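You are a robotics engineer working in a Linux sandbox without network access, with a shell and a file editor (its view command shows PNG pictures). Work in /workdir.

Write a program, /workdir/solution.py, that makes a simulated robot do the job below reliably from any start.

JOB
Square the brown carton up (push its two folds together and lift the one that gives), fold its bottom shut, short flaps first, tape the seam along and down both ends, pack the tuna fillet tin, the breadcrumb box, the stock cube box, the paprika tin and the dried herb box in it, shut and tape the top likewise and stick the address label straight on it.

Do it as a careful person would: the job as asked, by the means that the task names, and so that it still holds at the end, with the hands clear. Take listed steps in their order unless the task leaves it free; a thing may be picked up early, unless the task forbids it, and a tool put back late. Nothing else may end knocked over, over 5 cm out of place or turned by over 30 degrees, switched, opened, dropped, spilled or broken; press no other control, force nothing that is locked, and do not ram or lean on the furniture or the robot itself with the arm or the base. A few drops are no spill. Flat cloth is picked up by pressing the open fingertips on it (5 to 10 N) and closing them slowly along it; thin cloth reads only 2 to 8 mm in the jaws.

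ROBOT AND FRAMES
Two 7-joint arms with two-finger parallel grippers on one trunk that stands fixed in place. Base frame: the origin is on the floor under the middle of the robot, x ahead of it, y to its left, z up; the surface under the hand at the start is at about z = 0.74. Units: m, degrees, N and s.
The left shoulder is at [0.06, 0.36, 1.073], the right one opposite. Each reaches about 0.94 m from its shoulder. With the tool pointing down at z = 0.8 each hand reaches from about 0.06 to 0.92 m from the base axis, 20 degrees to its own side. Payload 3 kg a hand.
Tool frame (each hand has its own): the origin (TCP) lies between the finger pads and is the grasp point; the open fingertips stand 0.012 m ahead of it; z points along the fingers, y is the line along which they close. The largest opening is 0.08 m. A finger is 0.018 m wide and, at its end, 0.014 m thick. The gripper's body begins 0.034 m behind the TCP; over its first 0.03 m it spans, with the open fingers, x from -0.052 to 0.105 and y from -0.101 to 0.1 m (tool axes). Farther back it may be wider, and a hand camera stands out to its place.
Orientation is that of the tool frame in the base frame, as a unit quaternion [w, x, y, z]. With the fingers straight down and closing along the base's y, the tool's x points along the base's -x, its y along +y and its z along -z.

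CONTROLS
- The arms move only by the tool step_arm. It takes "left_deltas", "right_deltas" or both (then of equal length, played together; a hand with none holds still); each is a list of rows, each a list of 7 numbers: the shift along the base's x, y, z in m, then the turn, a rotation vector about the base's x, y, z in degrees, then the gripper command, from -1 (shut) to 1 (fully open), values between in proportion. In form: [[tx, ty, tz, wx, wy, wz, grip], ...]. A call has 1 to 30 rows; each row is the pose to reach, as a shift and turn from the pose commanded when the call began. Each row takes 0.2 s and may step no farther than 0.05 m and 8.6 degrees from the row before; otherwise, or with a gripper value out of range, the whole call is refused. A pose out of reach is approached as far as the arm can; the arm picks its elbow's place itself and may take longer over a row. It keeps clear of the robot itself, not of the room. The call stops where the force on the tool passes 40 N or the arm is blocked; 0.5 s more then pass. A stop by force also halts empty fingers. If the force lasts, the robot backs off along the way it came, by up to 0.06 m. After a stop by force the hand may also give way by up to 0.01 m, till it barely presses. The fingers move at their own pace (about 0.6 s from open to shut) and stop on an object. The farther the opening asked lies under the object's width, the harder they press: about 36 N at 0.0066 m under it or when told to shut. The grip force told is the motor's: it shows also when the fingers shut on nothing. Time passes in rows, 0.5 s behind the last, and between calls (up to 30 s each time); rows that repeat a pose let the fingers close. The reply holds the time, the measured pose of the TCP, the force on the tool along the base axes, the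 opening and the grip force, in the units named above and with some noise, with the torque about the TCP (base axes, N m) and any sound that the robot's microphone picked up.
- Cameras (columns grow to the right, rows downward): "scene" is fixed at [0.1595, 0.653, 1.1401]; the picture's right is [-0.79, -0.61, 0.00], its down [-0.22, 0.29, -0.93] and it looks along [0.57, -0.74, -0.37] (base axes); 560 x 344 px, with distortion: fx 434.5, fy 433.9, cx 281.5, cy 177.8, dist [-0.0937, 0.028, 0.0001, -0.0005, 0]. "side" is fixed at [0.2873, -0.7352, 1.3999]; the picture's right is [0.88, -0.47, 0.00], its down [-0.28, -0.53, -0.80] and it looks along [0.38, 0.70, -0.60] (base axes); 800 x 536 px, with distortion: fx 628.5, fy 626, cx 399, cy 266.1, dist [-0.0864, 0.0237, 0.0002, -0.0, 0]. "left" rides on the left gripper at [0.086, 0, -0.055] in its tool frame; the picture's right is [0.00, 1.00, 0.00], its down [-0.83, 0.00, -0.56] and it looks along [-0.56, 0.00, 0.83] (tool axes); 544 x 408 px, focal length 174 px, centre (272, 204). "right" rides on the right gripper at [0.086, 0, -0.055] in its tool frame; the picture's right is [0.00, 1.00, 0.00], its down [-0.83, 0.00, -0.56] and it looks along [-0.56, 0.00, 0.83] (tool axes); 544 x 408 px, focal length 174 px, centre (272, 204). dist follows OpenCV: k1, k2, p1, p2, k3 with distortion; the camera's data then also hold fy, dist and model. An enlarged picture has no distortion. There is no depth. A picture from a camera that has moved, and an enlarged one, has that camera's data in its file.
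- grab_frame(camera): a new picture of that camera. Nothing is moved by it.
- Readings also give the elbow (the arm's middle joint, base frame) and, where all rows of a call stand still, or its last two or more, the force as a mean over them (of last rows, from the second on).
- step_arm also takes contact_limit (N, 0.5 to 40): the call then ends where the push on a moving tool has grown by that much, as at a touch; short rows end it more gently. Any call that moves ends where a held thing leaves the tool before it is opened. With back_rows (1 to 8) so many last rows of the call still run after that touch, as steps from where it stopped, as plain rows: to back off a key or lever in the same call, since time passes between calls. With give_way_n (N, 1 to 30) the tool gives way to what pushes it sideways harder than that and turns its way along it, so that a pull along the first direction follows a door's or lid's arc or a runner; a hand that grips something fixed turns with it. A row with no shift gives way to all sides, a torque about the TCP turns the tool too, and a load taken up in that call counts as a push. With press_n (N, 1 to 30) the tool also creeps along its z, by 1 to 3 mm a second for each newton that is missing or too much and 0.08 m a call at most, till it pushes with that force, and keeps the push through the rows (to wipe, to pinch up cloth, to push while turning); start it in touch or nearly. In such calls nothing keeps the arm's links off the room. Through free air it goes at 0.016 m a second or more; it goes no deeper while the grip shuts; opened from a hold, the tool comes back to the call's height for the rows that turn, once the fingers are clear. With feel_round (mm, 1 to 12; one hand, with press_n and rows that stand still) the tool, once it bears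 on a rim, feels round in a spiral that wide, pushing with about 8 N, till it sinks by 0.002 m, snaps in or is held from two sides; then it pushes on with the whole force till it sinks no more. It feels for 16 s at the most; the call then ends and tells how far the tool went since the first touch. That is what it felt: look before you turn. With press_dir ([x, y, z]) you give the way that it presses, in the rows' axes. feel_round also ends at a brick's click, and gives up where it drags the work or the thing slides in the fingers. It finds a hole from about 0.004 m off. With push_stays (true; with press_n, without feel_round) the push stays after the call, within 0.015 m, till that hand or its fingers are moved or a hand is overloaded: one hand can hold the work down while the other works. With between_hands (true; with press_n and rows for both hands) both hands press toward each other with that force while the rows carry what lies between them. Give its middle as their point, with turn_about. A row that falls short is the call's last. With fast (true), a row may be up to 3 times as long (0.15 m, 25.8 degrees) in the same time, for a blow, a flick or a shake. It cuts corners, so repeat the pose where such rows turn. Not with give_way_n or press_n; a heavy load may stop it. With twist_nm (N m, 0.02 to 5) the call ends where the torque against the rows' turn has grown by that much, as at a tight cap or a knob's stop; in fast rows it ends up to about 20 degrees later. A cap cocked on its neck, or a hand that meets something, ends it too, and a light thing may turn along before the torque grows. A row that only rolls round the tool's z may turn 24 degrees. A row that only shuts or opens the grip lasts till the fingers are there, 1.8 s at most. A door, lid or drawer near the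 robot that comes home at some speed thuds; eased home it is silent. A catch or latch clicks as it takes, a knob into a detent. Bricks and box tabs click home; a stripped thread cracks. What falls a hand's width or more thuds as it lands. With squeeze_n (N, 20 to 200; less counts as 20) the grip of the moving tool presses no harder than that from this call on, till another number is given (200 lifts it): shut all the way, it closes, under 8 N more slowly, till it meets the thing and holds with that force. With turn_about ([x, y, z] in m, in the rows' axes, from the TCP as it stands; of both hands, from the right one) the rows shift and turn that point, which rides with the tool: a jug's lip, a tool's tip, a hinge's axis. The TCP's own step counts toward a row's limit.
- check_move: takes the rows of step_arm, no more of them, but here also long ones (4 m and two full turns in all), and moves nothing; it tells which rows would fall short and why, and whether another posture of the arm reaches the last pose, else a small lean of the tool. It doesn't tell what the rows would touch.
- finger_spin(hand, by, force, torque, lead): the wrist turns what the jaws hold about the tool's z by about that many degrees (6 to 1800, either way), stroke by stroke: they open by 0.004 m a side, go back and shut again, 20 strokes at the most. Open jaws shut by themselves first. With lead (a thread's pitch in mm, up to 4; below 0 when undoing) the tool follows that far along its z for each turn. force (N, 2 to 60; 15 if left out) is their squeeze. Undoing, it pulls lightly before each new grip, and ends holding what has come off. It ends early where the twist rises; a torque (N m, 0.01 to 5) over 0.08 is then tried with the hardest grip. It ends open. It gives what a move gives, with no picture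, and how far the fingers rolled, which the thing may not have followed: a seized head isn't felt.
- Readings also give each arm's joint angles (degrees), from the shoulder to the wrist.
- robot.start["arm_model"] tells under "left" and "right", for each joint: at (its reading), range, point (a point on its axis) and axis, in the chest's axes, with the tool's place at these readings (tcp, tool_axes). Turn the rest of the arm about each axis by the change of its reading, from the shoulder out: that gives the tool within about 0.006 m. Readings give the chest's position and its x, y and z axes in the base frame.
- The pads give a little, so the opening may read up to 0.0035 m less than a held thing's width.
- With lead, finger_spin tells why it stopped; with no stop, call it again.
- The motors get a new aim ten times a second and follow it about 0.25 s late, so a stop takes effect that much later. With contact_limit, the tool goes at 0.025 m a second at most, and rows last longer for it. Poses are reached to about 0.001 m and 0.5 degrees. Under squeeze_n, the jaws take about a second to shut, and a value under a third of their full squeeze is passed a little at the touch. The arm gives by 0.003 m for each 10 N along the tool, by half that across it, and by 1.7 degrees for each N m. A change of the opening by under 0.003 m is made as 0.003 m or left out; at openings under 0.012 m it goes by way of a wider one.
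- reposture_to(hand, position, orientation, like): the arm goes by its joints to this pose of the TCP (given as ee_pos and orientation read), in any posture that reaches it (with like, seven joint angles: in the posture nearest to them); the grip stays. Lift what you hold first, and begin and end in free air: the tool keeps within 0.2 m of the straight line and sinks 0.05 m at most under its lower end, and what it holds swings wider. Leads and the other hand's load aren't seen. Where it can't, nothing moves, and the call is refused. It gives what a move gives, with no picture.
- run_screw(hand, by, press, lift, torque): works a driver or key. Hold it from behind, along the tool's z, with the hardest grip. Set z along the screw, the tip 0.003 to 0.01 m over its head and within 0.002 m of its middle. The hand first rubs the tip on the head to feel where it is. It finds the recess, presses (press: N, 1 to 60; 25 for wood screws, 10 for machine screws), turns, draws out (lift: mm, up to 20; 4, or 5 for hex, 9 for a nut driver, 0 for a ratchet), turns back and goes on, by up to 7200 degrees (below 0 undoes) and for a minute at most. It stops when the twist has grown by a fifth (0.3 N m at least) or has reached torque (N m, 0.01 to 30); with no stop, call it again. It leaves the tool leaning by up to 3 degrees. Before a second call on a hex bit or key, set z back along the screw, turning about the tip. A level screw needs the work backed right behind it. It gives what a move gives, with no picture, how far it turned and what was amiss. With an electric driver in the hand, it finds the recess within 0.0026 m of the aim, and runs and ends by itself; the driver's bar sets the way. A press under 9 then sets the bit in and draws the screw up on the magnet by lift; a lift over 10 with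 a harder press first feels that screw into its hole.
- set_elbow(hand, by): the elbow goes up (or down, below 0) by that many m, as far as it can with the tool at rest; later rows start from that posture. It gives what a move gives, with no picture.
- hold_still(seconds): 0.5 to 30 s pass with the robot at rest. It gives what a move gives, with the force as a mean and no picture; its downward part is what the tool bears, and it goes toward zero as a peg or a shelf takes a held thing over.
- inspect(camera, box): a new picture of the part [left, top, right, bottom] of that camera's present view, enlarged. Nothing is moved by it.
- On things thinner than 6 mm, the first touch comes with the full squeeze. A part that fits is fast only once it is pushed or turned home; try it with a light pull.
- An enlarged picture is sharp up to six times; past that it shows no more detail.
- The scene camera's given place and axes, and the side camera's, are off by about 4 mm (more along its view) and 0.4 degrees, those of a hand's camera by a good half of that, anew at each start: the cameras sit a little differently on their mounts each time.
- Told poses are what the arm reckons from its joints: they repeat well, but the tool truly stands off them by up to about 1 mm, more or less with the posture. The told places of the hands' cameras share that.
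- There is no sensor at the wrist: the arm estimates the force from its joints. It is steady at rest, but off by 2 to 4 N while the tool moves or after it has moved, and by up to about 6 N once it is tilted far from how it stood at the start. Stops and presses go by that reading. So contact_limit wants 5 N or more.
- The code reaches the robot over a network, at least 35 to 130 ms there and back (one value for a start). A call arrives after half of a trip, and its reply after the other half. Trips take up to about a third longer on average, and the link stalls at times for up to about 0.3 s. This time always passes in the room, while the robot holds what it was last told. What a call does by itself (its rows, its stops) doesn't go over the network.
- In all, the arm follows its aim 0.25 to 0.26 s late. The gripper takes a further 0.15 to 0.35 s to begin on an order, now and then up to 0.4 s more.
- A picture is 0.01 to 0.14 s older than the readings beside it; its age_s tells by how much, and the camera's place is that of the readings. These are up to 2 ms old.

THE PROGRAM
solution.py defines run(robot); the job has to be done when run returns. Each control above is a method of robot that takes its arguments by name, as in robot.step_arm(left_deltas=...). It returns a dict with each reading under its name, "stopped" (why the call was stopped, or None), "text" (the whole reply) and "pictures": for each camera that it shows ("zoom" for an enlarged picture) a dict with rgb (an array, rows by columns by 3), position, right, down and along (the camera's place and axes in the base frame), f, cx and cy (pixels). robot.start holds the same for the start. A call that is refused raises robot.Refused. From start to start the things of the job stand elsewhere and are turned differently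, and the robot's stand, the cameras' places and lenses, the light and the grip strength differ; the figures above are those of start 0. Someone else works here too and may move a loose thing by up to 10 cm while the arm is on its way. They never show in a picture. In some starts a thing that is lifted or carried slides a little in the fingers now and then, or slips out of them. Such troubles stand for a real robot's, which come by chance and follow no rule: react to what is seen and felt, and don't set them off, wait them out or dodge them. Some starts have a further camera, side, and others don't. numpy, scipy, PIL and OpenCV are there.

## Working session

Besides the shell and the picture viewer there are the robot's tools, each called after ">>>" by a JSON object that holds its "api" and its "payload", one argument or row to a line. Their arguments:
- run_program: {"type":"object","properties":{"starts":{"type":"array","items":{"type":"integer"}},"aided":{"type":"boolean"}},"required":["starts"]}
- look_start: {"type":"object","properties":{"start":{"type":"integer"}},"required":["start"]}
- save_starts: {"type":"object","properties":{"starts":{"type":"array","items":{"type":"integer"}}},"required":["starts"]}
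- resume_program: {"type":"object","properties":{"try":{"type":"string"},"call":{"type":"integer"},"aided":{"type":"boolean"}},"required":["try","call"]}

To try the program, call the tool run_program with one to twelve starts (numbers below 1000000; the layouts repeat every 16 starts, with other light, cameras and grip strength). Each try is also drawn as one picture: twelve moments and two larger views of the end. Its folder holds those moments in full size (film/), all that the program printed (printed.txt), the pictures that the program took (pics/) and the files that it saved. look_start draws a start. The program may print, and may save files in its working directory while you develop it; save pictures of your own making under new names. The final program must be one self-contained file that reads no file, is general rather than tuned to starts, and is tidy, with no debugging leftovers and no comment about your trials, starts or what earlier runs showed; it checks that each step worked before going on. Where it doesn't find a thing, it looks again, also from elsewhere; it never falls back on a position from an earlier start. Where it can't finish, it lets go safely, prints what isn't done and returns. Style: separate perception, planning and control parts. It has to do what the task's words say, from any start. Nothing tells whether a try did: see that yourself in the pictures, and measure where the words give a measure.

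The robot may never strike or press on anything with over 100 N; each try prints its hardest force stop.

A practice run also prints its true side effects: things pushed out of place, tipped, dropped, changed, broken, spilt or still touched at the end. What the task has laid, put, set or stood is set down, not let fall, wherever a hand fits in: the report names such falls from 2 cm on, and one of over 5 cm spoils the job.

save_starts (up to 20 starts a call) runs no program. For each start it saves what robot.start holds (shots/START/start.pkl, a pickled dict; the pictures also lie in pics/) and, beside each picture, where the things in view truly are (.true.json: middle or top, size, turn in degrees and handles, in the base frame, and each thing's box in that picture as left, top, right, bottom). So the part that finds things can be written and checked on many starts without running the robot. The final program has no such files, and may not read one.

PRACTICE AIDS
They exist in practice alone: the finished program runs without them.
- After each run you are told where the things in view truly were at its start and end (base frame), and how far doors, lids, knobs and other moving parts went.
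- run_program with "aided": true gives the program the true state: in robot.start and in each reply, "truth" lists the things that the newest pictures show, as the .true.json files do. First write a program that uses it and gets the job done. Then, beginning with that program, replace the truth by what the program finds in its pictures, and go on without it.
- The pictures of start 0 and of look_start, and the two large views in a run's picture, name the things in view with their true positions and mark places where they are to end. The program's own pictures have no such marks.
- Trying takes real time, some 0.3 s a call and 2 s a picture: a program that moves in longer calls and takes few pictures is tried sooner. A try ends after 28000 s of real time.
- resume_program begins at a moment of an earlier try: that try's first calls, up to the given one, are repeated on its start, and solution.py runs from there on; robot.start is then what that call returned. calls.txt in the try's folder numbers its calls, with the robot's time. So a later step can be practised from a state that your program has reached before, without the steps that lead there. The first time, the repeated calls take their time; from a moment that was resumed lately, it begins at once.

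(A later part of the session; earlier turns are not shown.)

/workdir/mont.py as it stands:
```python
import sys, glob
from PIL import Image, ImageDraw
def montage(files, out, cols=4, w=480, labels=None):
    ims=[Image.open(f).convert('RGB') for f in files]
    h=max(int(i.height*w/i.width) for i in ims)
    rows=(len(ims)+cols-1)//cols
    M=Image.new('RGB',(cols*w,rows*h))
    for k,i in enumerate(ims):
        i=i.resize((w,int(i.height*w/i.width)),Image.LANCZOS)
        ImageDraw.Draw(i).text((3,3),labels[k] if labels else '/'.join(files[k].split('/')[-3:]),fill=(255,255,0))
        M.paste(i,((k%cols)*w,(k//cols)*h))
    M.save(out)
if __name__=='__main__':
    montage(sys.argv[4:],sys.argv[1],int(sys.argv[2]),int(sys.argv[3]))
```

View /workdir/v/side_a.png

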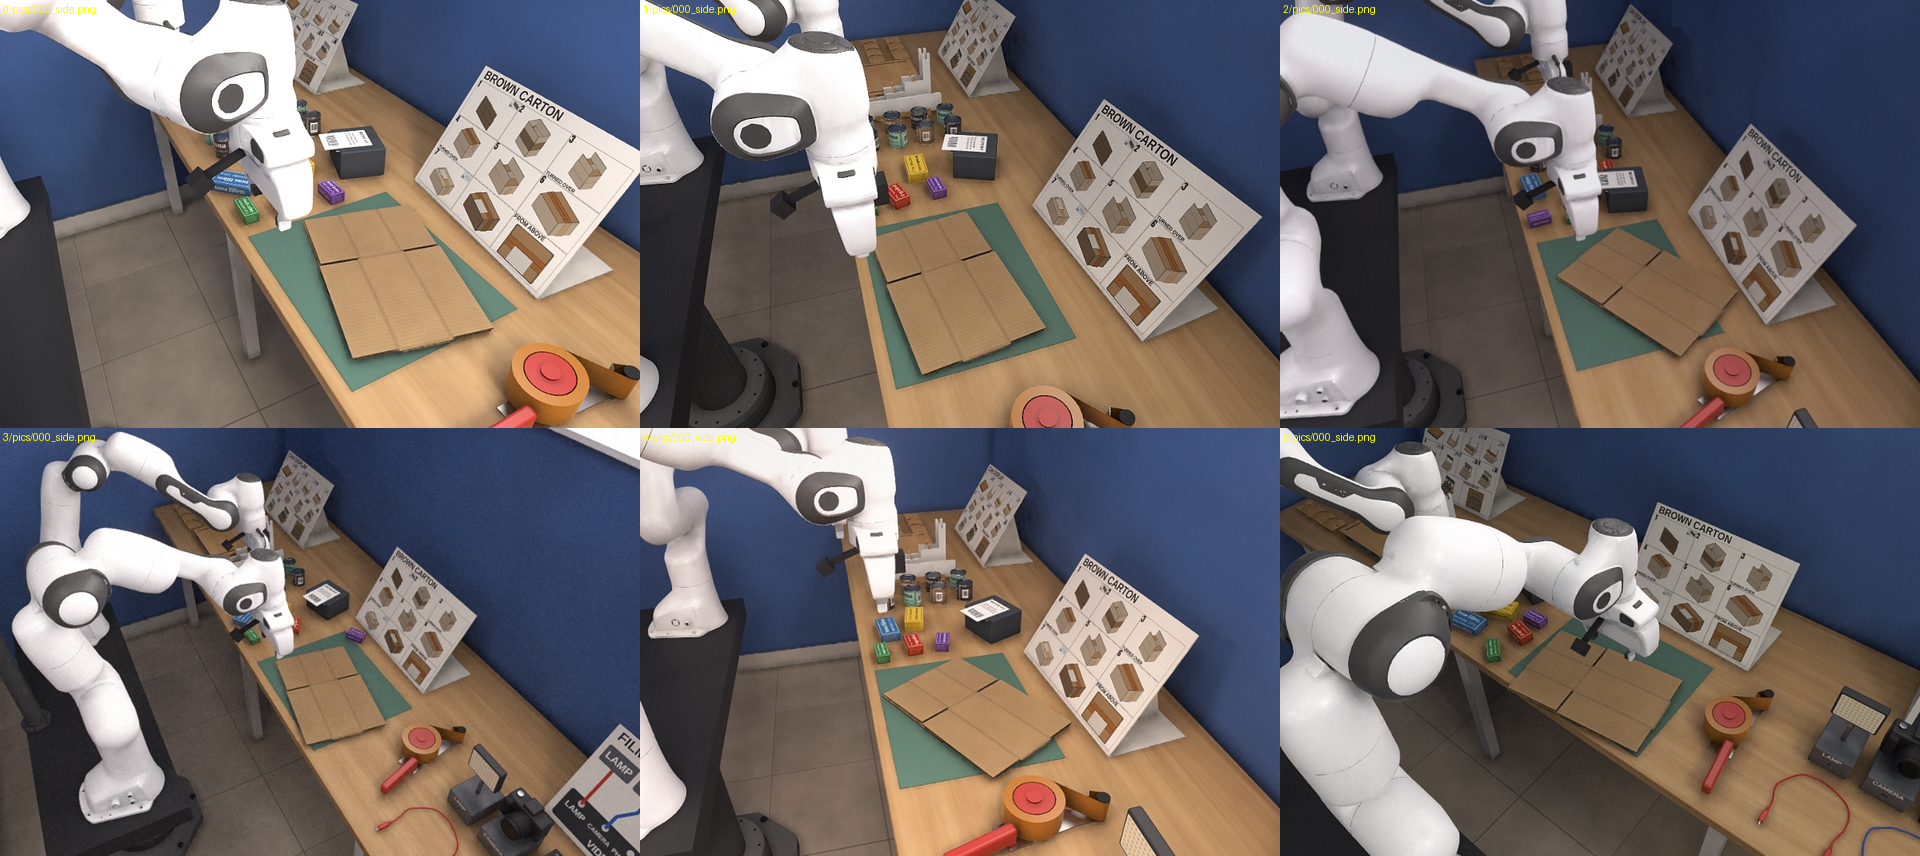

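View /workdir/v/right_a.png

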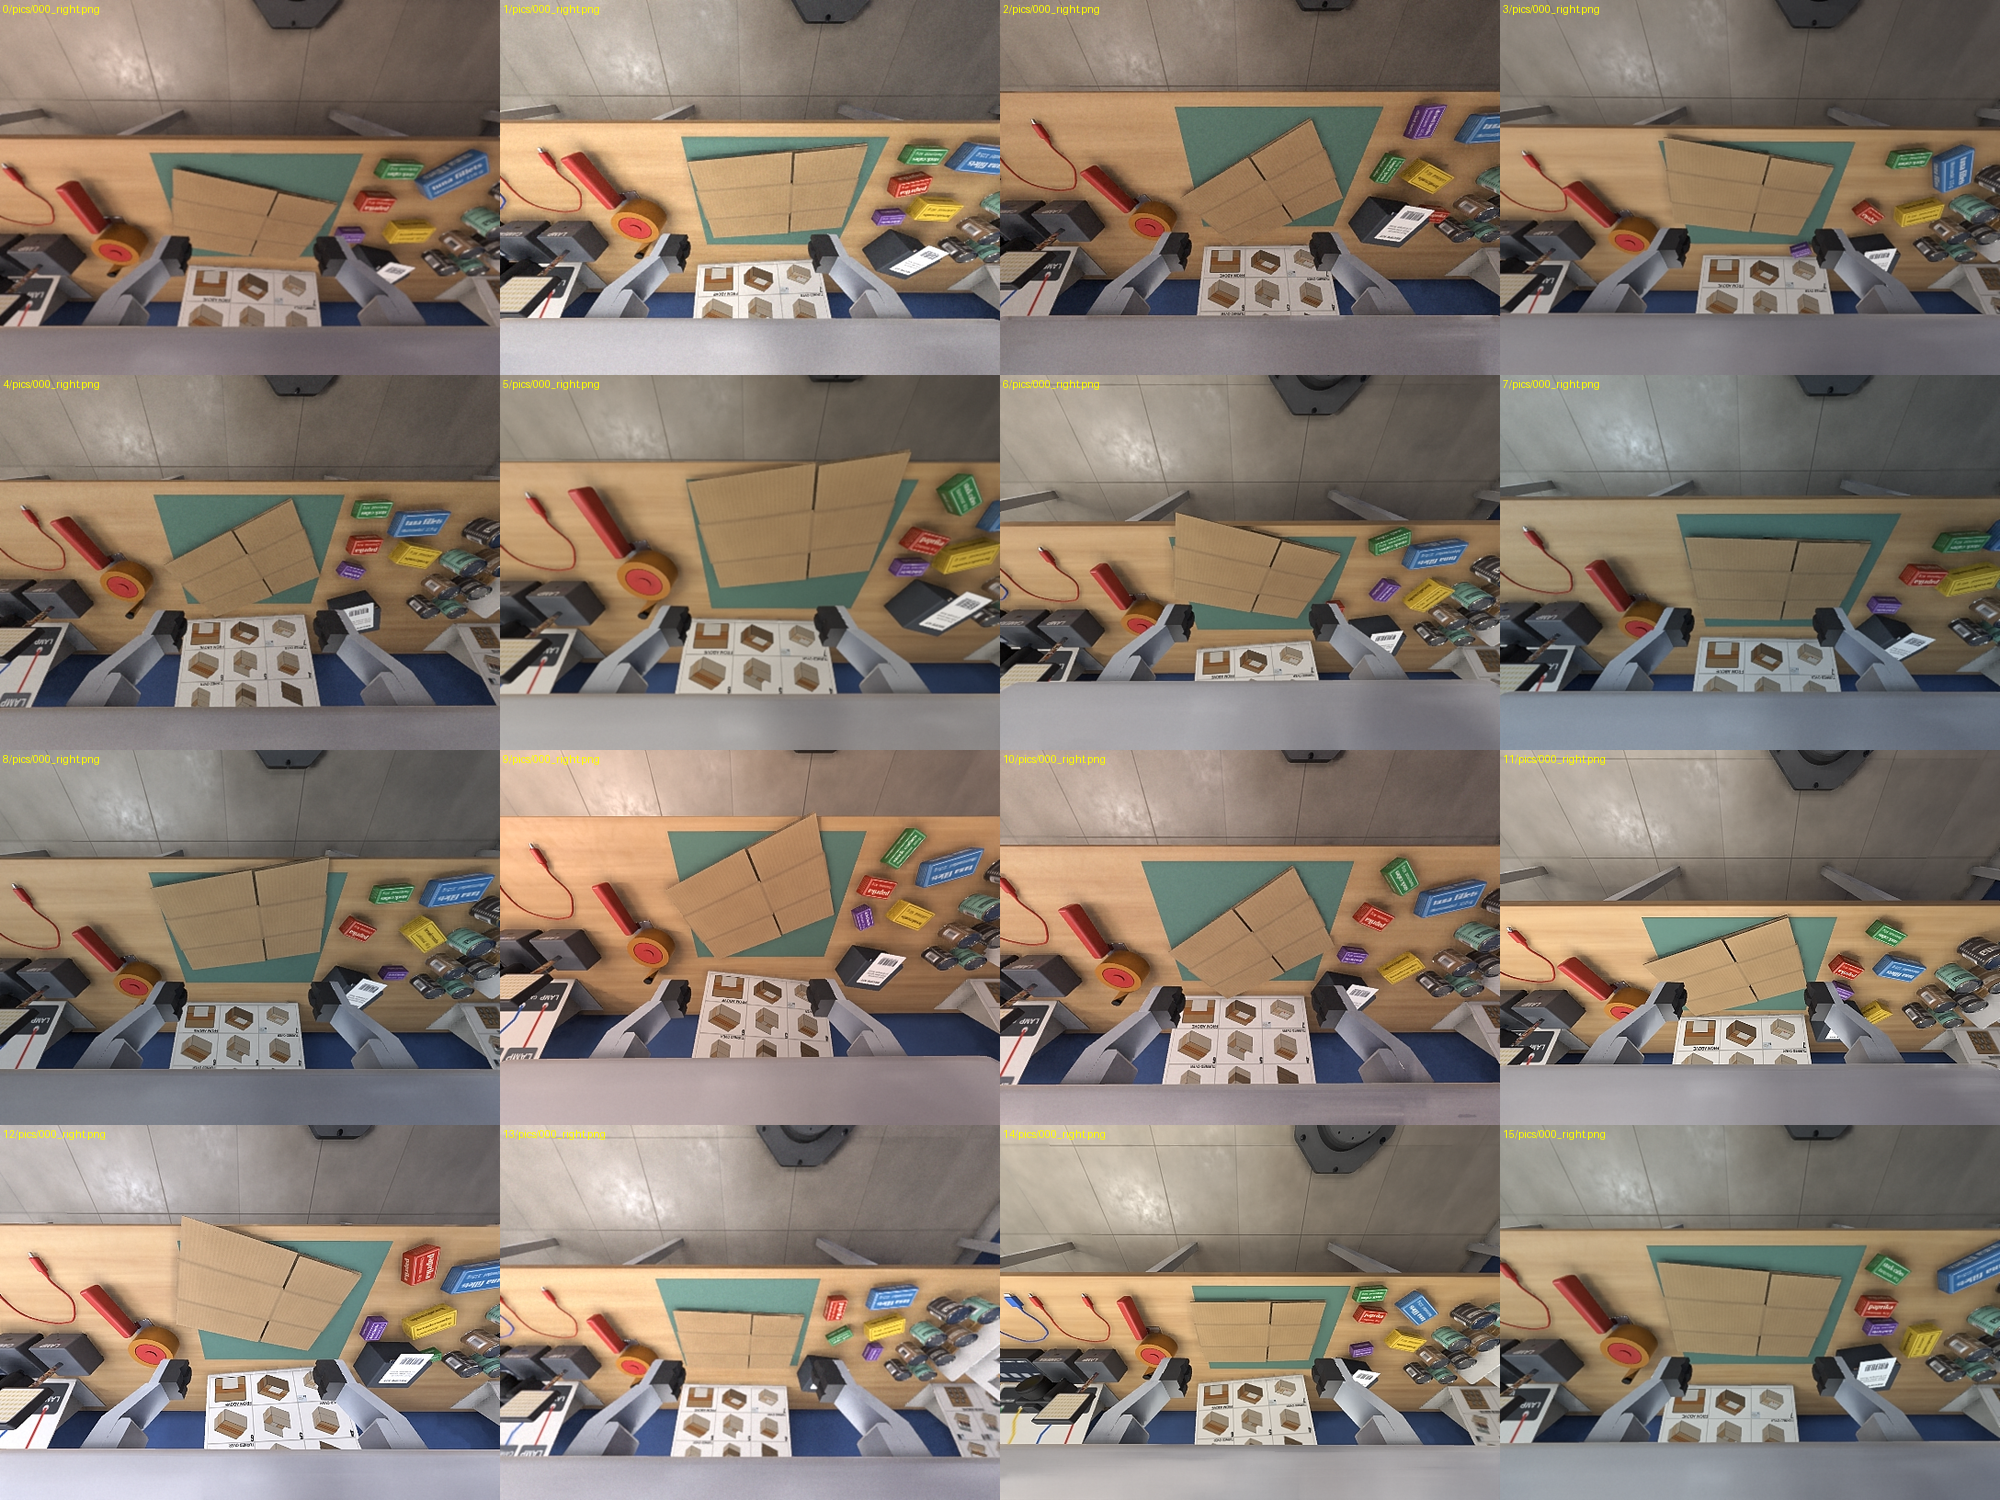

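```bash
cd /workdir && cat > solution.py <<'E'
import os, json, numpy as np
from PIL import Image
def run(robot):
    print(os.getcwd(), os.listdir('.'))
    print([k for k in robot.start], [m for m in dir(robot) if not m.startswith('_')])
    print(json.dumps(robot.start.get('truth'))[:6000])
    r=robot.inspect(camera='side', box=[510,75,800,380])
    r=robot.inspect(camera='side', box=[560,80,720,220])
    r=robot.inspect(camera='side', box=[520,170,680,310])
    r=robot.inspect(camera='side', box=[620,160,800,380])
    r=robot.inspect(camera='side', box=[590,400,800,536])
    r=robot.inspect(camera='scene', box=[120,50,240,160])
    r=robot.inspect(camera='scene', box=[110,160,220,240])
    print(r['text'])
    print({k:(v if k!='rgb' else v.shape) for k,v in r['pictures']['zoom'].items()})
    rows=[[0.015*i,-0.03*i,0.0,0,0,0,1] for i in range(1,12)]
    r=robot.step_arm(right_deltas=rows)
    print(r['text'])
    print(r.keys(), r['pictures'].keys())
    print(json.dumps(r.get('truth'))[:6000])
    r=robot.grab_frame(camera='right')
    print(json.dumps(r.get('truth'))[:6000])
    r=robot.inspect(camera='right', box=[180,120,380,290])
E
```

```text
(no output)
```

>>> {"api": "run_program", "payload": {
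  "starts": [0],
  "aided": true
}}

```text
start 0: the program ran to its end; ended at 3 s after 10 calls; force stops 0; side effects: none; picture: runs/002_start0/film.png
truly, at the start (base frame, m): brown carton middle [0.739, -0.123, 0.744], turned -105.0 degrees; tuna fillet tin middle [0.571, 0.208, 0.753], turned 135.0 degrees; brown carton inside top [0.701, -0.113, 0.82], turned -105.0 degrees; breadcrumb box middle [0.733, 0.211, 0.756], turned 93.0 degrees; stock cube box middle [0.557, 0.097, 0.752], turned -92.0 degrees; paprika tin middle [0.637, 0.083, 0.755], turned -93.0 degrees; dried herb box middle [0.75, 0.07, 0.753], turned -89.0 degrees; address label middle [0.843, 0.168, 0.815], turned -107.0 degrees; brown carton back bottom flap middle [0.621, -0.247, 0.753], turned to 0.0 degrees (shut 90.0, open 0.0); brown carton right bottom flap middle [0.616, -0.282, 0.746], turned to -0.0 degrees (shut 90.0, open 0.0); brown carton front bottom flap middle [0.658, -0.102, 0.744], turned to 0.0 degrees (shut 90.0, open 0.0); slim hot pepper tuna can middle [0.605, 0.363, 0.768], turned -65.0 degrees; brown carton left bottom flap middle [0.671, -0.069, 0.75], turned to 0.0 degrees (shut 90.0, open 0.0); brown carton back wall middle [0.702, -0.268, 0.753], turned to 178.0 degrees (shut 90.0, open 0.0); brown carton right wall middle [0.693, -0.302, 0.746], turned to 2.0 degrees (shut 90.0, open 0.0); slim sweet corn tuna can middle [0.605, 0.445, 0.768], turned -125.0 degrees
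truly, at the end (base frame, m): brown carton middle [0.739, -0.123, 0.744], turned -105.0 degrees; tuna fillet tin middle [0.571, 0.208, 0.753], turned 135.0 degrees; brown carton inside top [0.701, -0.113, 0.82], turned -105.0 degrees; breadcrumb box middle [0.733, 0.211, 0.756], turned 93.0 degrees; stock cube box middle [0.557, 0.097, 0.752], turned -92.0 degrees; paprika tin middle [0.637, 0.083, 0.755], turned -93.0 degrees; dried herb box middle [0.75, 0.07, 0.753], turned -89.0 degrees; address label middle [0.843, 0.168, 0.815], turned -107.0 degrees; red tape gun middle [0.737, -0.535, 0.769], turned 0.0 degrees; red plug middle [0.576, -0.675, 0.746], turned -90.0 degrees; slim hot pepper tuna can middle [0.605, 0.363, 0.768], turned -65.0 degrees; video lamp middle [0.815, -0.735, 0.842], turned -90.0 degrees; brown carton right wall middle [0.693, -0.302, 0.746], turned to 2.0 degrees (shut 90.0, open 0.0); brown carton right top flap middle [0.77, -0.322, 0.746], turned to -0.0 degrees (shut 90.0, open 0.0); red lead middle [0.678, -0.745, 0.743]; brown carton right bottom flap middle [0.616, -0.282, 0.746], turned to -0.0 degrees (shut 90.0, open 0.0)
truly, parts that move: brown carton back bottom flap turns from 90 (shut) to 0 (open) degrees: 0 at the start, 0 to 0 on the way, 0 at the end; brown carton right bottom flap turns from 90 (shut) to 0 (open) degrees: -0 at the start, -0 to -0 on the way, -0 at the end; brown carton front bottom flap turns from 90 (shut) to 0 (open) degrees: 0 at the start, 0 to 0 on the way, 0 at the end; brown carton left bottom flap turns from 90 (shut) to 0 (open) degrees: 0 at the start, 0 to 0 on the way, 0 at the end; brown carton back wall turns from 90 (shut) to 0 (open) degrees: 178 at the start, 178 to 178 on the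 way, 178 at the end; brown carton right wall turns from 90 (shut) to 0 (open) degrees: 2 at the start, 2 to 2 on the way, 2 at the end; brown carton right top flap turns from 90 (shut) to 0 (open) degrees: -0 at the start, -0 to -0 on the way, -0 at the end
ze": [0.22, 0.091, 0.004], "yaw": -105.0, "tilt": 0, "foot_top_z": [0.742, 0.745]}, {"name": "tuna fillet tin", "centre": [0.571, 0.208, 0.753], "size": [0.1, 0.055, 0.027], "yaw": 135.0, "tilt": 0, "foot_top_z": [0.74, 0.767]}, {"name": "brown carton inside", "top": [0.701, -0.113, 0.82], "size": [0.208, 0.138], "yaw": -105.0}, {"name": "breadcrumb box", "centre": [0.733, 0.211, 0.756], "size": [0.088, 0.052, 0.032], "yaw": 93.0, "tilt": 0, "foot_top_z": [0.74, 0.772]}, {"name": "stock cube box", "centre": [0.557, 0.097, 0.752], "size": [0.068, 0.034, 0.024], "yaw": -92.0, "tilt": 0, "foot_top_z": [0.74, 0.764]}, {"name": "paprika tin", "centre": [0.637, 0.083, 0.755], "size": [0.066, 0.042, 0.03], "yaw": -93.0, "tilt": 0, "foot_top_z": [0.74, 0.77]}, {"name": "dried herb box", "centre": [0.75, 0.07, 0.753], "size": [0.06, 0.036, 0.026], "yaw": -89.0, "tilt": 0, "foot_top_z": [0.74, 0.766]}, {"name": "address label", "centre": [0.843, 0.168, 0.815], "size": [0.076, 0.114, 0.0], "yaw": -107.0, "tilt": 0, "foot_top_z": [0.814, 0.816]}, {"name": "red tape gun", "centre": [0.737, -0.535, 0.769], "size": [0.307, 0.125, 0.058], "yaw": 0.0, "tilt": 0, "foot_top_z": [0.74, 0.798], "handles": [[0.644, -0.551, 0.769]]}, {"name": "red plug", "centre": [0.576, -0.675, 0.746], "size": [0.012, 0.012, 0.05], "yaw": -90.0, "tilt": 90, "foot_top_z": [0.74, 0.752]}, {"name": "slim hot pepper tuna can", "centre": [0.605, 0.363, 0.768], "size": [0.053, 0.053, 0.056], "yaw": -65.0, "tilt": 0, "foot_top_z": [0.74, 0.796]}, {"name": "video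 lamp", "centre": [0.815, -0.735, 0.842], "size": [0.1, 0.11, 0.205], "yaw": -90.0, "tilt": 0, "foot_top_z": [0.74, 0.945]}, {"name": "brown carton right wall", "centre": [0.693, -0.302, 0.746], "moves": "turns", "axis": [-0.97, 0.25, 0.0], "pivot": [0.712, -0.23, 0.745], "now": 2.0, "shut_open": [90.0, 0.0]}, {"name": "brown carton right top flap", "centre": [0.77, -0.322, 0.746], "handles": [[0.799, -0.33, 0.746]], "moves": "turns", "axis": [-0.25, -0.97, 0.03], "pivot": [0.733, -0.313, 0.746], "now": -0.0, "shut_open": [90.0, 0.0]}, {"name": "red lead", "centre": [0.678, -0.745, 0.743], "corners": [[0.598, -0.675, 0.746], [0.598, -0.815, 0.746], [0.705, -0.809, 0.742], [0.717, -0.696, 0.742]], "top_z": 0.747}, {"name": "brown carton right bottom flap", "centre": [0.616, -0.282, 0.746], "handles": [[0.593, -0.252, 0.746]], "moves": "turns", "axis": [0.25, 0.97, -0.03], "pivot": [0.652, -0.292, 0.746], "now": -0.0, "shut_open": [90.0, 0.0]}]
```

```bash
cd /workdir && ls -R runs/002_start0 | head -60; head -c 1500 runs/002_start0/printed.txt; cat runs/002_start0/calls.txt; grep -n -A22 "^t:" runs/002_start0/printed.txt | cut -c1-300 | head -60
```

```text
runs/002_start0:
calls.txt
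film
film.png
pics
printed.txt
solution.py

runs/002_start0/film:
00_0s.png
01_0s.png
02_0s.png
03_0s.png
04_0s.png
05_0s.png
06_3s.png
07_3s.png
08_3s.png
09_3s.png
10_3s.png
11_3s.png

runs/002_start0/pics:
000_left.json
000_left.png
000_right.json
000_right.png
000_scene.json
000_scene.png
000_side.json
000_side.png
001_zoom.json
001_zoom.png
002_zoom.json
002_zoom.png
003_zoom.json
003_zoom.png
004_zoom.json
004_zoom.png
005_zoom.json
005_zoom.png
006_zoom.json
006_zoom.png
007_zoom.json
007_zoom.png
009_right.json
009_right.png
010_zoom.json
010_zoom.png
/workdir/runs/002_start0 ['.link', 'solution.py', 'printed.txt', 'pics']
['stopped', 'text', 't', 'left_ee_pos', 'left_orientation', 'left_wrist_force', 'left_wrist_torque', 'left_opening', 'left_grasp_force', 'left_joint angles', 'left_elbow', 'right_ee_pos', 'right_orientation', 'right_wrist_force', 'right_wrist_torque', 'right_opening', 'right_grasp_force', 'right_joint angles', 'right_elbow', 'chest position', 'chest axes', 'truth', 'pictures', 'arm_model'] ['Refused', 'start']
[{"name": "brown carton", "centre": [0.739, -0.123, 0.744], "size": [0.22, 0.091, 0.004], "yaw": -105.0, "tilt": 0, "foot_top_z": [0.742, 0.745]}, {"name": "tuna fillet tin", "centre": [0.571, 0.208, 0.753], "size": [0.1, 0.055, 0.027], "yaw": 135.0, "tilt": 0, "foot_top_z": [0.74, 0.767]}, {"name": "brown carton inside", "top": [0.701, -0.113, 0.82], "size": [0.208, 0.138], "yaw": -105.0}, {"name": "breadcrumb box", "centre": [0.733, 0.211, 0.756], "size": [0.088, 0.052, 0.032], "yaw": 93.0, "tilt": 0, "foot_top_z": [0.74, 0.772]}, {"name": "stock cube box", "centre": [0.557, 0.097, 0.752], "size": [0.068, 0.034, 0.024], "yaw": -92.0, "tilt": 0, "foot_top_z": [0.74, 0.764]}, {"name": "paprika tin", "centre": [0.637, 0.083, 0.755], "size":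 [0.066, 0.042, 0.03], "yaw": -93.0, "tilt": 0, "foot_top_z": [0.74, 0.77]}, {"name": "dried herb box", "centre": [0.75, 0.07, 0.753], "size": [0.06, 0.036, 0.026], "yaw": -89.0, "tilt": 0, "foot_top_z": [0.74, 0.766]}, {"name": "address label", "centre": [0.843, 1 0.1 s inspect
2 0.1 s inspect
3 0.2 s inspect
4 0.3 s inspect
5 0.3 s inspect
6 0.4 s inspect
7 0.5 s inspect
8 3.3 s step_arm
9 3.3 s grab_frame
10 3.4 s inspect
6:t: 3.3
7-left_ee_pos: [0.476, 0.2371, 1.0185]
8-left_orientation: [0.0, 0.0, 1.0, 0.0]
9-left_wrist_force: [0.4, 0.3, 0.4]
10-left_wrist_torque: [-0.06, -0.07, 0.02]
11-left_opening: 0.0799
12-left_grasp_force: 0.0
13-left_joint angles: [8.6, -15.9, 7.8, 144.2, 2.7, 51.6, 14.4]
14-left_elbow: [0.0499, 0.35, 1.3989]
15-right_ee_pos: [0.6633, -0.5201, 0.9781]
16-right_orientation: [-0.001, -0.001, 1.0, 0.002]
17-right_wrist_force: [-0.6, 2.1, -0.2]
18-right_wrist_torque: [-0.08, 0.04, -0.03]
19-right_opening: 0.0799
20-right_grasp_force: 0.0
21-right_joint angles: [-4.8, 18.9, -10.9, 107.8, 4.5, 53.9, -18.0]
22-right_elbow: [0.237, -0.3908, 1.346]
23-right joints allow a turn about the tool's z of: [170.0, -200.0]
24-chest position: [-0.0001, 0.0002, 1.073]
25-chest axes: [[1.0, 0.0, 0.0], [0.0, 1.0, -0.0002], [0.0, 0.0002, 1.0]]
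26-dict_keys(['stopped', 'text', 't', 'left_ee_pos', 'left_orientation', 'left_wrist_force', 'left_wrist_torque', 'left_opening', 'left_grasp_force', 'left_joint angles', 'left_elbow', 'right_ee_pos', 'right_orientation', 'right_wrist_force', 'right_wrist_torque', 'right_opening', 'right_grasp_force
27-[{"name": "brown carton", "centre": [0.739, -0.123, 0.744], "size": [0.22, 0.091, 0.004], "yaw": -105.0, "tilt": 0, "foot_top_z": [0.742, 0.745]}, {"name": "tuna fillet tin", "centre": [0.571, 0.208, 0.753], "size": [0.1, 0.055, 0.027], "yaw": 135.0, "tilt": 0, "foot_top_z": [0.74, 0.767]}, {"nam
28-[{"name": "brown carton", "centre": [0.739, -0.123, 0.744], "size": [0.22, 0.091, 0.004], "yaw": -105.0, "tilt": 0, "foot_top_z": [0.742, 0.745]}, {"name": "tuna fillet tin", "centre": [0.571, 0.208, 0.753], "size": [0.1, 0.055, 0.027], "yaw": 135.0, "tilt": 0, "foot_top_z": [0.74, 0.767]}, {"nam
```

View /workdir/runs/002_start0/pics/001_zoom.png

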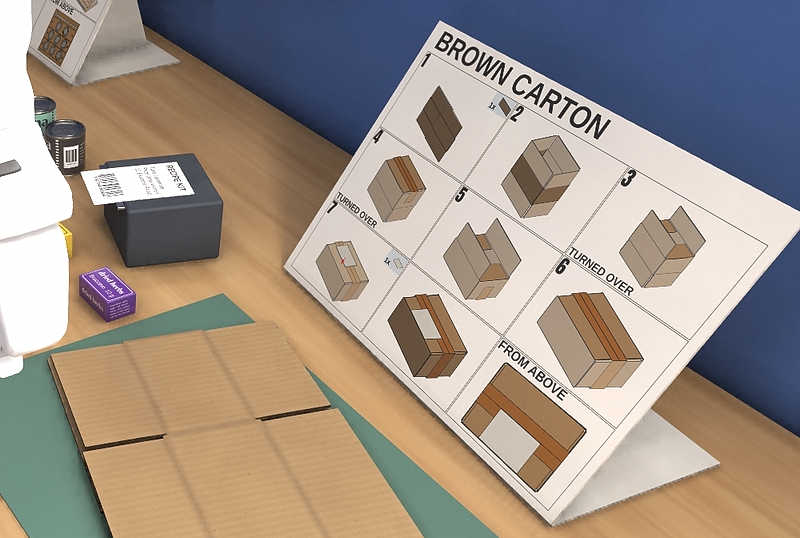

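View /workdir/runs/002_start0/pics/005_zoom.png

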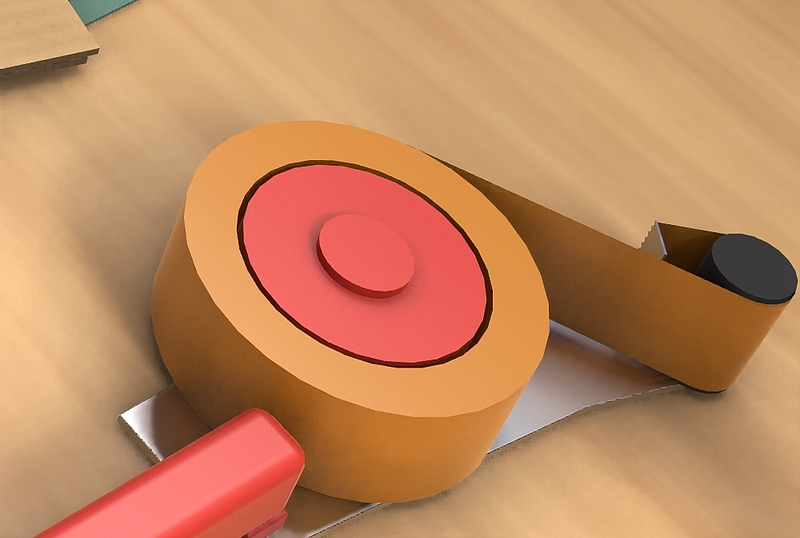

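View /workdir/runs/002_start0/pics/010_zoom.png

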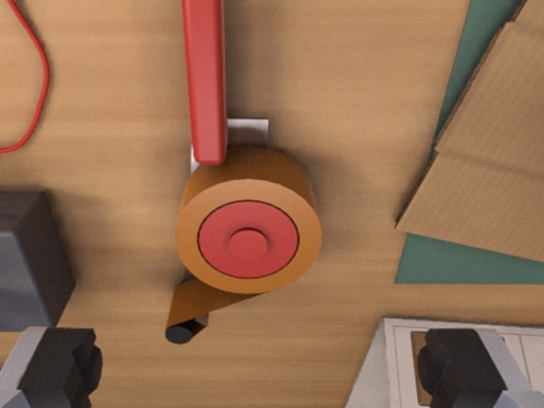

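View /workdir/runs/002_start0/film.png

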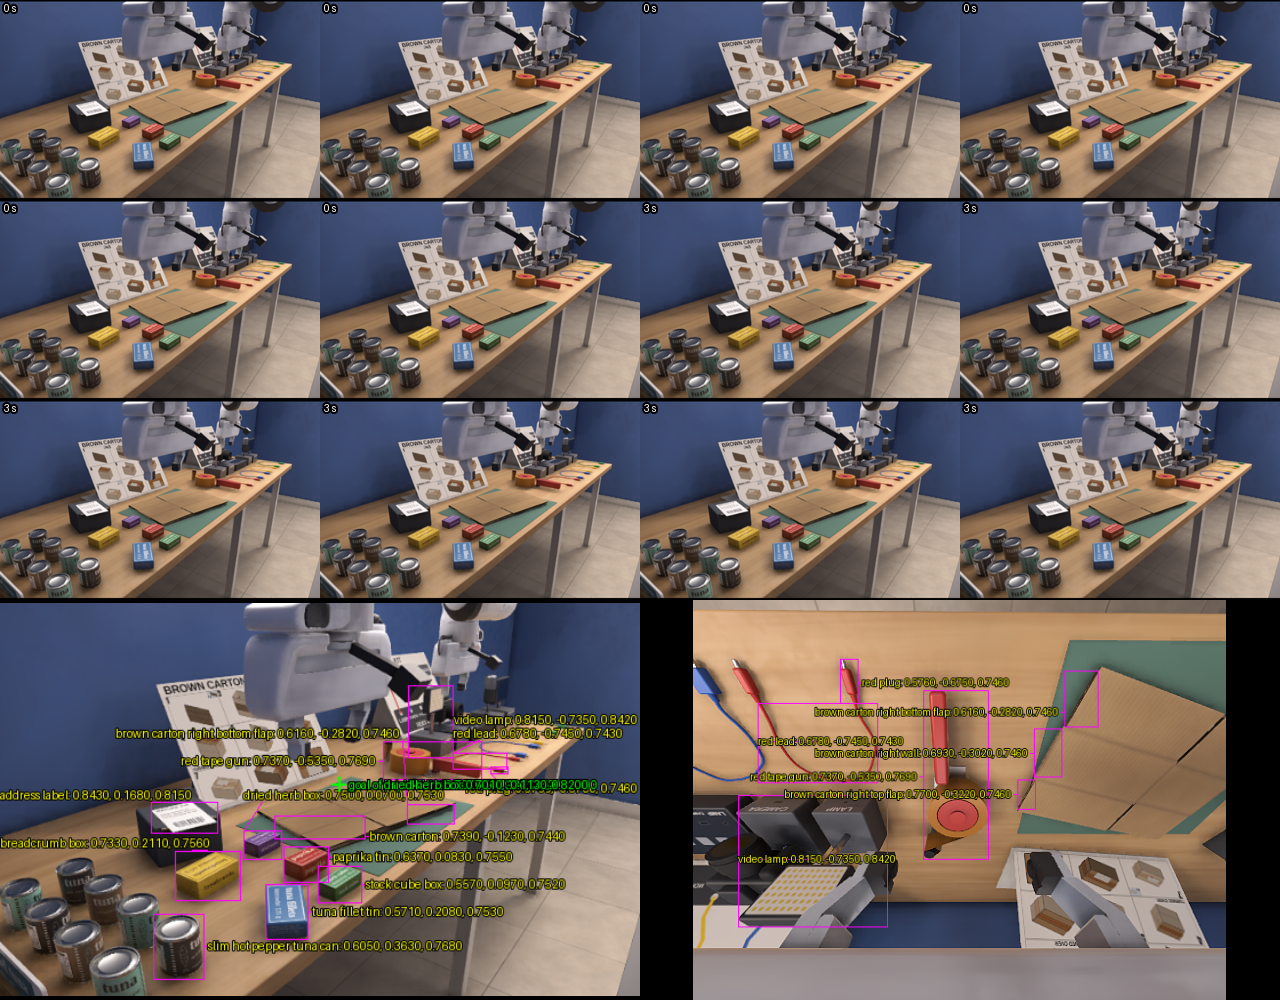

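```bash
mkdir -p /workdir/dev && cd /workdir && cat > dev/lib.py <<'E'
import numpy as np, json, pickle, time
from scipy.spatial.transform import Rotation as Rot
np.set_printoptions(precision=4, suppress=True, linewidth=160)
def unit(v):
    v=np.asarray(v,float); return v/np.linalg.norm(v)
def rot(axis,deg):
    return Rot.from_rotvec(unit(axis)*np.radians(deg)).as_matrix()
X,Y,Z=np.eye(3)
DOWN=np.array([[-1,0,0],[0,1,0],[0,0,-1.]]).T
def frame(z,y=None,x=None):
    z=unit(z)
    if y is not None:
        y=unit(np.asarray(y,float)-z*np.dot(y,z)); x=np.cross(y,z)
    else:
        x=unit(np.asarray(x,float)-z*np.dot(x,z)); y=np.cross(z,x)
    return np.column_stack([x,y,z])
def down(yaw=0): return rot(Z,yaw)@DOWN
def quat2R(q): return Rot.from_quat([q[1],q[2],q[3],q[0]]).as_matrix()
def R2quat(R):
    q=Rot.from_matrix(R).as_quat(); return [float(q[3]),float(q[0]),float(q[1]),float(q[2])]
def rv(R): return np.degrees(Rot.from_matrix(R).as_rotvec())
def gcmd(w): return float(np.clip(w/0.04-1,-1,1))
class Bot:
    def __init__(s,robot):
        s.r=robot; s.last=robot.start; s.cmd={}; s.grip={}; s.n=0; s.verbose=True
        for h in('left','right'):
            s.sync(h)
            s.grip[h]=0.0 if s.last[h+'_grasp_force']>3 else s.last[h+'_opening']
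    def pos(s,h): return np.array(s.last[h+'_ee_pos'])
    def R(s,h): return quat2R(s.last[h+'_orientation'])
    def F(s,h): return np.array(s.last[h+'_wrist_force'])
    def T(s,h): return np.array(s.last[h+'_wrist_torque'])
    def sync(s,h): s.cmd[h]=(s.pos(h),s.R(h))
    def call(s,name,**k):
        s.n+=1
        r=getattr(s.r,name)(**k)
        if 'left_ee_pos' in r: s.last=r
        return r
    def show(s,tag='',hands=('left','right')):
        o=f'[{s.n}] t={s.last["t"]} {tag}'
        for h in hands:
            o+=f' |{h[0]} p{s.pos(h)} F{s.F(h)} T{s.T(h)} o{s.last[h+"_opening"]} g{s.last[h+"_grasp_force"]}'
            e=np.linalg.norm(s.pos(h)-s.cmd[h][0]); a=np.linalg.norm(rv(s.R(h)@s.cmd[h][1].T))
            if e>0.003 or a>1.5: o+=f' ERR {e*1000:.0f}mm {a:.1f}deg'
        if s.last.get('stopped'): o+=' STOP '+str(s.last['stopped'])
        for l in s.last['text'].split('\n'):
            if 'sound' in l.lower() or 'hear' in l.lower(): o+=' ## '+l
        print(o)
    def play(s,rows,tag='',**k):
        """rows: {hand:[(p,R,opening)...]}"""
        n=len(next(iter(rows.values()))); i=0
        while i<n:
            j=min(n,i+30)
            for h in rows:
                for m in range(i,j):
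                    if np.linalg.norm(rv(rows[h][m][1]@s.cmd[h][1].T))>165: j=m; break
            a={h+'_deltas':[[*map(float,p-s.cmd[h][0]),*map(float,rv(R@s.cmd[h][1].T)),gcmd(g)] for p,R,g in rows[h][i:j]] for h in rows}
            r=s.call('step_arm',**a,**k)
            for h in rows:
                s.cmd[h]=rows[h][j-1][:2]; s.grip[h]=rows[h][j-1][2]
            if s.verbose: s.show(tag,tuple(rows))
            if r['stopped'] or 'press_n' in k or 'give_way_n' in k:
                for h in rows: s.sync(h)
            if r['stopped']: return r
            i=j
        return r
    def go(s,left=None,right=None,v=0.04,w=7.5,tag='',hold=0,**k):
        """each: list of waypoints (p,R,g), None entries keep; both lists same length"""
        W={h:([x] if isinstance(x,tuple) else x) for h,x in(('left',left),('right',right)) if x is not None}
        cur={h:(*s.cmd[h],s.grip[h]) for h in W}; rows={h:[] for h in W}
        for i in range(max(len(x) for x in W.values())):
            nxt={}
            for h in W:
                t=W[h][min(i,len(W[h])-1)]; t=tuple(t)+(None,)*(3-len(t))
                nxt[h]=tuple(cur[h][m] if t[m] is None else (np.asarray(t[m],float) if m<2 else t[m]) for m in range(3))
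            n=max(max(int(np.ceil(np.linalg.norm(nxt[h][0]-cur[h][0])/v-1e-6)),int(np.ceil(np.linalg.norm(rv(nxt[h][1]@cur[h][1].T))/w-1e-6)),1) for h in W)
            for h in W:
                d=Rot.from_matrix(nxt[h][1]@cur[h][1].T).as_rotvec()
                for m in range(1,n+1):
                    f=m/n
                    rows[h].append((cur[h][0]+f*(nxt[h][0]-cur[h][0]),Rot.from_rotvec(d*f).as_matrix()@cur[h][1],nxt[h][2]))
            cur=nxt
        for h in W: rows[h]+=[rows[h][-1]]*hold
        return s.play(rows,tag,**k)
    def mv(s,h,*wp,**k): return s.go(**{h:list(wp)},**k)
    def pic(s,cam,box=None):
        if box is None: r=s.call('grab_frame',camera=cam); p=r['pictures'][cam]
        else: r=s.call('inspect',camera=cam,box=[int(b) for b in box]); p=r['pictures']['zoom']
        s.truth={t['name']:t for t in r.get('truth',[])}
        return p
    def at(s,cam,P,half):
        """zoom of a camera on a world point; half = half width in m"""
        c=s.camera(cam); H,W=c['rgb'].shape[:2]
        u,v=project(c,P); d=np.dot(np.asarray(P)-c['position'],c['along']); w=min(max(half*c['f']/d,W/12),W/2); h=w*H/W
        u=np.clip(u,w,W-w); v=np.clip(v,h,H-h)
        return s.pic(cam,[u-w,v-h,u+w,v+h])
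    def camera(s,cam):
        if cam in('scene','side'): return s.fixed[cam]
        c=dict(s.fixed[cam]); R=s.R(cam)
        c['position']=s.pos(cam)+R@np.array([0.086,0,-0.055]); c['right']=R@Y; c['down']=R@unit([-0.826,0,-0.563]); c['along']=R@unit([-0.563,0,0.826])
        return c
    @property
    def fixed(s):
        if not hasattr(s,'_f'):
            s._f=s.r.start.get('pictures') or {}
            if 'scene' not in s._f or 'left' not in s._f: s._f=pickle.load(open(f'/workdir/shots/{START[0]}/start.pkl','rb'))['pictures']
        return s._f
START=[0]
def project(c,P):
    d=np.asarray(P,float)-np.array(c['position']); z=d@np.array(c['along'])
    x=d@np.array(c['right'])/z; y=d@np.array(c['down'])/z
    if c.get('dist') is not None:
        k=c['dist']; r2=x*x+y*y; f=1+k[0]*r2+k[1]*r2*r2; x,y=x*f,y*f
    return np.stack([c['cx']+c['f']*x,c['cy']+c.get('fy',c['f'])*y],-1)
def ray(c,u,v):
    x=(np.asarray(u,float)-c['cx'])/c['f']; y=(np.asarray(v,float)-c['cy'])/c.get('fy',c['f'])
    if c.get('dist') is not None:
        k=c['dist']; x0,y0=x,y
        for _ in range(8):
            r2=x*x+y*y; f=1+k[0]*r2+k[1]*r2*r2; x,y=x0/f,y0/f
    return x[...,None]*np.array(c['right'])+y[...,None]*np.array(c['down'])+np.array(c['along'])
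def onz(c,u,v,z):
    d=ray(c,u,v); p=np.array(c['position']); return p+d*((z-p[2])/d[...,2])[...,None]
def look_pose(cam,target,up=Z):
    """tool pose with camera at cam looking at target; the picture's down is toward `up` (camera hangs upside down when tool points ahead)"""
    a=unit(np.array(target)-np.array(cam)); d=unit(np.array(up,float)-a*np.dot(up,a)); r=np.cross(d,a)
    C=np.column_stack([r,d,a]); Ct=np.column_stack([Y,unit([-0.826,0,-0.563]),unit([-0.563,0,0.826])])
    R=C@Ct.T
    return np.array(cam)-R@np.array([0.086,0,-0.055]),R
E
cat > solution.py <<'E'
import sys; sys.path.insert(0,'/workdir/dev')
from lib import *
def run(robot):
    b=Bot(robot); t0=time.time()
    b.mv('right',look_pose([0.66,-0.2,1.08],[0.95,-0.2,0.87]))
    b.pic('right')
    for z in (0.95,0.87,0.79):
        b.at('right',[0.87+(z-0.74)*0.45,-0.2,z],0.10)
    b.at('right',[0.92,-0.2,0.86],0.2)
    b.mv('right',look_pose([0.70,-0.53,1.05],[0.71,-0.53,0.76],X))
    b.pic('right'); b.at('right',[0.737,-0.535,0.77],0.22); b.at('right',[0.85,-0.55,0.77],0.06)
    b.mv('right',look_pose([0.80,-0.53,0.98],[0.85,-0.55,0.76],X))
    b.at('right',[0.85,-0.55,0.77],0.06)
    b.mv('right',look_pose([0.70,-0.53,1.05],[0.71,-0.53,0.76],X))
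    b.mv('right',look_pose([0.70,-0.33,0.95],[0.75,-0.55,0.76],Z))
    b.at('right',[0.737,-0.535,0.77],0.2); b.at('right',[0.85,-0.55,0.77],0.06); b.at('right',[0.68,-0.55,0.77],0.08)
    b.mv('left',look_pose([0.68,0.2,1.0],[0.84,0.168,0.81],Z))
    b.at('left',[0.84,0.168,0.81],0.1)
    b.mv('left',look_pose([0.62,0.22,0.86],[0.84,0.168,0.78],Z),) if 0 else None
    print(time.time()-t0)
E
```

```text
(no output)
```

>>> {"api": "run_program", "payload": {
  "starts": [0]
}}

```text
start 0: the program ran to its end; ended at 14 s after 19 calls; force stops 0; side effects: none; picture: runs/003_start0/film.png
truly, at the start (base frame, m): brown carton middle [0.739, -0.123, 0.744], turned -105.0 degrees; tuna fillet tin middle [0.571, 0.208, 0.753], turned 135.0 degrees; brown carton inside top [0.701, -0.113, 0.82], turned -105.0 degrees; breadcrumb box middle [0.733, 0.211, 0.756], turned 93.0 degrees; stock cube box middle [0.557, 0.097, 0.752], turned -92.0 degrees; paprika tin middle [0.637, 0.083, 0.755], turned -93.0 degrees; dried herb box middle [0.75, 0.07, 0.753], turned -89.0 degrees; address label middle [0.843, 0.168, 0.815], turned -107.0 degrees; brown carton back bottom flap middle [0.621, -0.247, 0.753], turned to 0.0 degrees (shut 90.0, open 0.0); brown carton right bottom flap middle [0.616, -0.282, 0.746], turned to -0.0 degrees (shut 90.0, open 0.0); brown carton front bottom flap middle [0.658, -0.102, 0.744], turned to 0.0 degrees (shut 90.0, open 0.0); slim hot pepper tuna can middle [0.605, 0.363, 0.768], turned -65.0 degrees; brown carton left bottom flap middle [0.671, -0.069, 0.75], turned to 0.0 degrees (shut 90.0, open 0.0); brown carton back wall middle [0.702, -0.268, 0.753], turned to 178.0 degrees (shut 90.0, open 0.0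); brown carton right wall middle [0.693, -0.302, 0.746], turned to 2.0 degrees (shut 90.0, open 0.0); slim sweet corn tuna can middle [0.605, 0.445, 0.768], turned -125.0 degrees
truly, at the end (base frame, m): brown carton middle [0.739, -0.123, 0.744], turned -105.0 degrees; tuna fillet tin middle [0.571, 0.208, 0.753], turned 135.0 degrees; brown carton inside top [0.701, -0.113, 0.82], turned -105.0 degrees; breadcrumb box middle [0.733, 0.211, 0.756], turned 93.0 degrees; stock cube box middle [0.557, 0.097, 0.752], turned -92.0 degrees; paprika tin middle [0.637, 0.083, 0.755], turned -93.0 degrees; dried herb box middle [0.75, 0.07, 0.753], turned -89.0 degrees; address label middle [0.843, 0.168, 0.815], turned -107.0 degrees; label feeder middle [0.868, 0.16, 0.777], turned -107.0 degrees; slim sweet pepper tuna can middle [0.771, 0.363, 0.768], turned -125.0 degrees; brown carton right bottom flap middle [0.616, -0.282, 0.746], turned to -0.0 degrees (shut 90.0, open 0.0); brown carton right wall middle [0.693, -0.302, 0.746], turned to 2.0 degrees (shut 90.0, open 0.0); brown carton back bottom flap middle [0.621, -0.247, 0.753], turned to 0.0 degrees (shut 90.0, open 0.0); slim sweet corn tuna can middle [0.688, 0.363, 0.768], turned -65.0 degrees; slim hot pepper tuna can middle [0.854, 0.363, 0.768], turned -125.0 degrees; brown carton back wall middle [0.702, -0.268, 0.753], turned to 178.0 degrees (shut 90.0, open 0.0)
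truly, parts that move: brown carton back bottom flap turns from 90 (shut) to 0 (open) degrees: 0 at the start, 0 to 0 on the way, 0 at the end; brown carton right bottom flap turns from 90 (shut) to 0 (open) degrees: -0 at the start, -0 to -0 on the way, -0 at the end; brown carton front bottom flap turns from 90 (shut) to 0 (open) degrees: 0 at the start, 0 to 0 on the way, 0 at the end; brown carton left bottom flap turns from 90 (shut) to 0 (open) degrees: 0 at the start, 0 to 0 on the way, 0 at the end; brown carton back wall turns from 90 (shut) to 0 (open) degrees: 178 at the start, 178 to 178 on the way, 178 at the end; brown carton right wall turns from 90 (shut) to 0 (open) degrees: 2 at the start, 2 to 2 on the way, 2 at the end; brown carton back top flap turns from 90 (shut) to 0 (open) degrees: 0 at the start, 0 to 0 on the way, 0 at the end; brown carton front top flap turns from 90 (shut) to 0 (open) degrees: 0 at the start, 0 to 0 on the way, 0 at the end
[1] t=2.0  |r p[ 0.7595 -0.2004  1.0582] F[-0.5  0.9  0.3] T[-0.07  0.08 -0.12] o0.0799 g0.0
[7] t=5.0  |r p[ 0.7444 -0.495   0.9676] F[1.1 0.8 1.4] T[-0.06  0.14  0.02] o0.0799 g0.0 ERR 36mm 5.8deg
[11] t=6.4  |r p[ 0.7454 -0.4947  0.9672] F[-0.5 -0.5  0.6] T[ 0.07  0.03 -0.1 ] o0.0799 g0.1 ERR 141mm 7.1deg
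[13] t=8.1  |r p[ 0.6284 -0.4865  1.0262] F[ 1.2 -0.5 -0.1] T[0.12 0.2  0.01] o0.0799 g0.1 ERR 141mm 6.8deg
[14] t=11.0  |r p[ 0.6074 -0.3813  0.9896] F[-0.6  0.1 -0.3] T[ 0.11 -0.03  0.08] o0.0799 g0.1 ERR 141mm 7.0deg
[18] t=13.6  |l p[0.7698 0.1815 0.955 ] F[-1.6  0.6 -0.9] T[-0.1  -0.27  0.03] o0.0799 g0.0
12.658506870269775
```

```bash
cd /workdir && python3 mont.py v/a.png 3 640 runs/003_start0/pics/0{03,04,05,06,09,10,12,15,16,17,19}_zoom.png
```

```text
Traceback (most recent call last):
  File "/workdir/mont.py", line 14, in <module>
    montage(sys.argv[4:],sys.argv[1],int(sys.argv[2]),int(sys.argv[3]))
    ~~~~~~~^^^^^^^^^^^^^^^^^^^^^^^^^^^^^^^^^^^^^^^^^^^^^^^^^^^^^^^^^^^^
  File "/workdir/mont.py", line 4, in montage
    ims=[Image.open(f).convert('RGB') for f in files]
         ~~~~~~~~~~^^^
FileNotFoundError: [Errno 2] No such file or directory: 'runs/003_start0/pics/009_zoom.png'
```

View /workdir/v/a.png

```text
The path /workdir/v/a.png does not exist. Please provide a valid path.
```

```bash
cd /workdir && ls runs/003_start0/pics/*.png; cat runs/003_start0/calls.txt; python3 mont.py v/a.png 3 640 runs/003_start0/pics/*_zoom.png
```

```text
runs/003_start0/pics/000_left.png
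runs/003_start0/pics/000_right.png
runs/003_start0/pics/000_scene.png
runs/003_start0/pics/000_side.png
runs/003_start0/pics/002_right.png
runs/003_start0/pics/003_zoom.png
runs/003_start0/pics/004_zoom.png
runs/003_start0/pics/005_zoom.png
runs/003_start0/pics/006_zoom.png
runs/003_start0/pics/009_right.png
runs/003_start0/pics/010_zoom.png
runs/003_start0/pics/011_zoom.png
runs/003_start0/pics/013_zoom.png
runs/003_start0/pics/017_zoom.png
runs/003_start0/pics/018_zoom.png
runs/003_start0/pics/019_zoom.png
runs/003_start0/pics/021_zoom.png
1 2.0 s step_arm
2 2.0 s grab_frame
3 2.1 s inspect
4 2.2 s inspect
5 2.3 s inspect
6 2.4 s inspect
7 5.0 s step_arm
8 5.1 s grab_frame
9 5.2 s inspect
10 5.2 s inspect
11 6.4 s step_arm
12 6.5 s inspect
13 8.1 s step_arm
14 11.0 s step_arm
15 11.1 s inspect
16 11.2 s inspect
17 11.2 s inspect
18 13.6 s step_arm
19 13.7 s inspect
```

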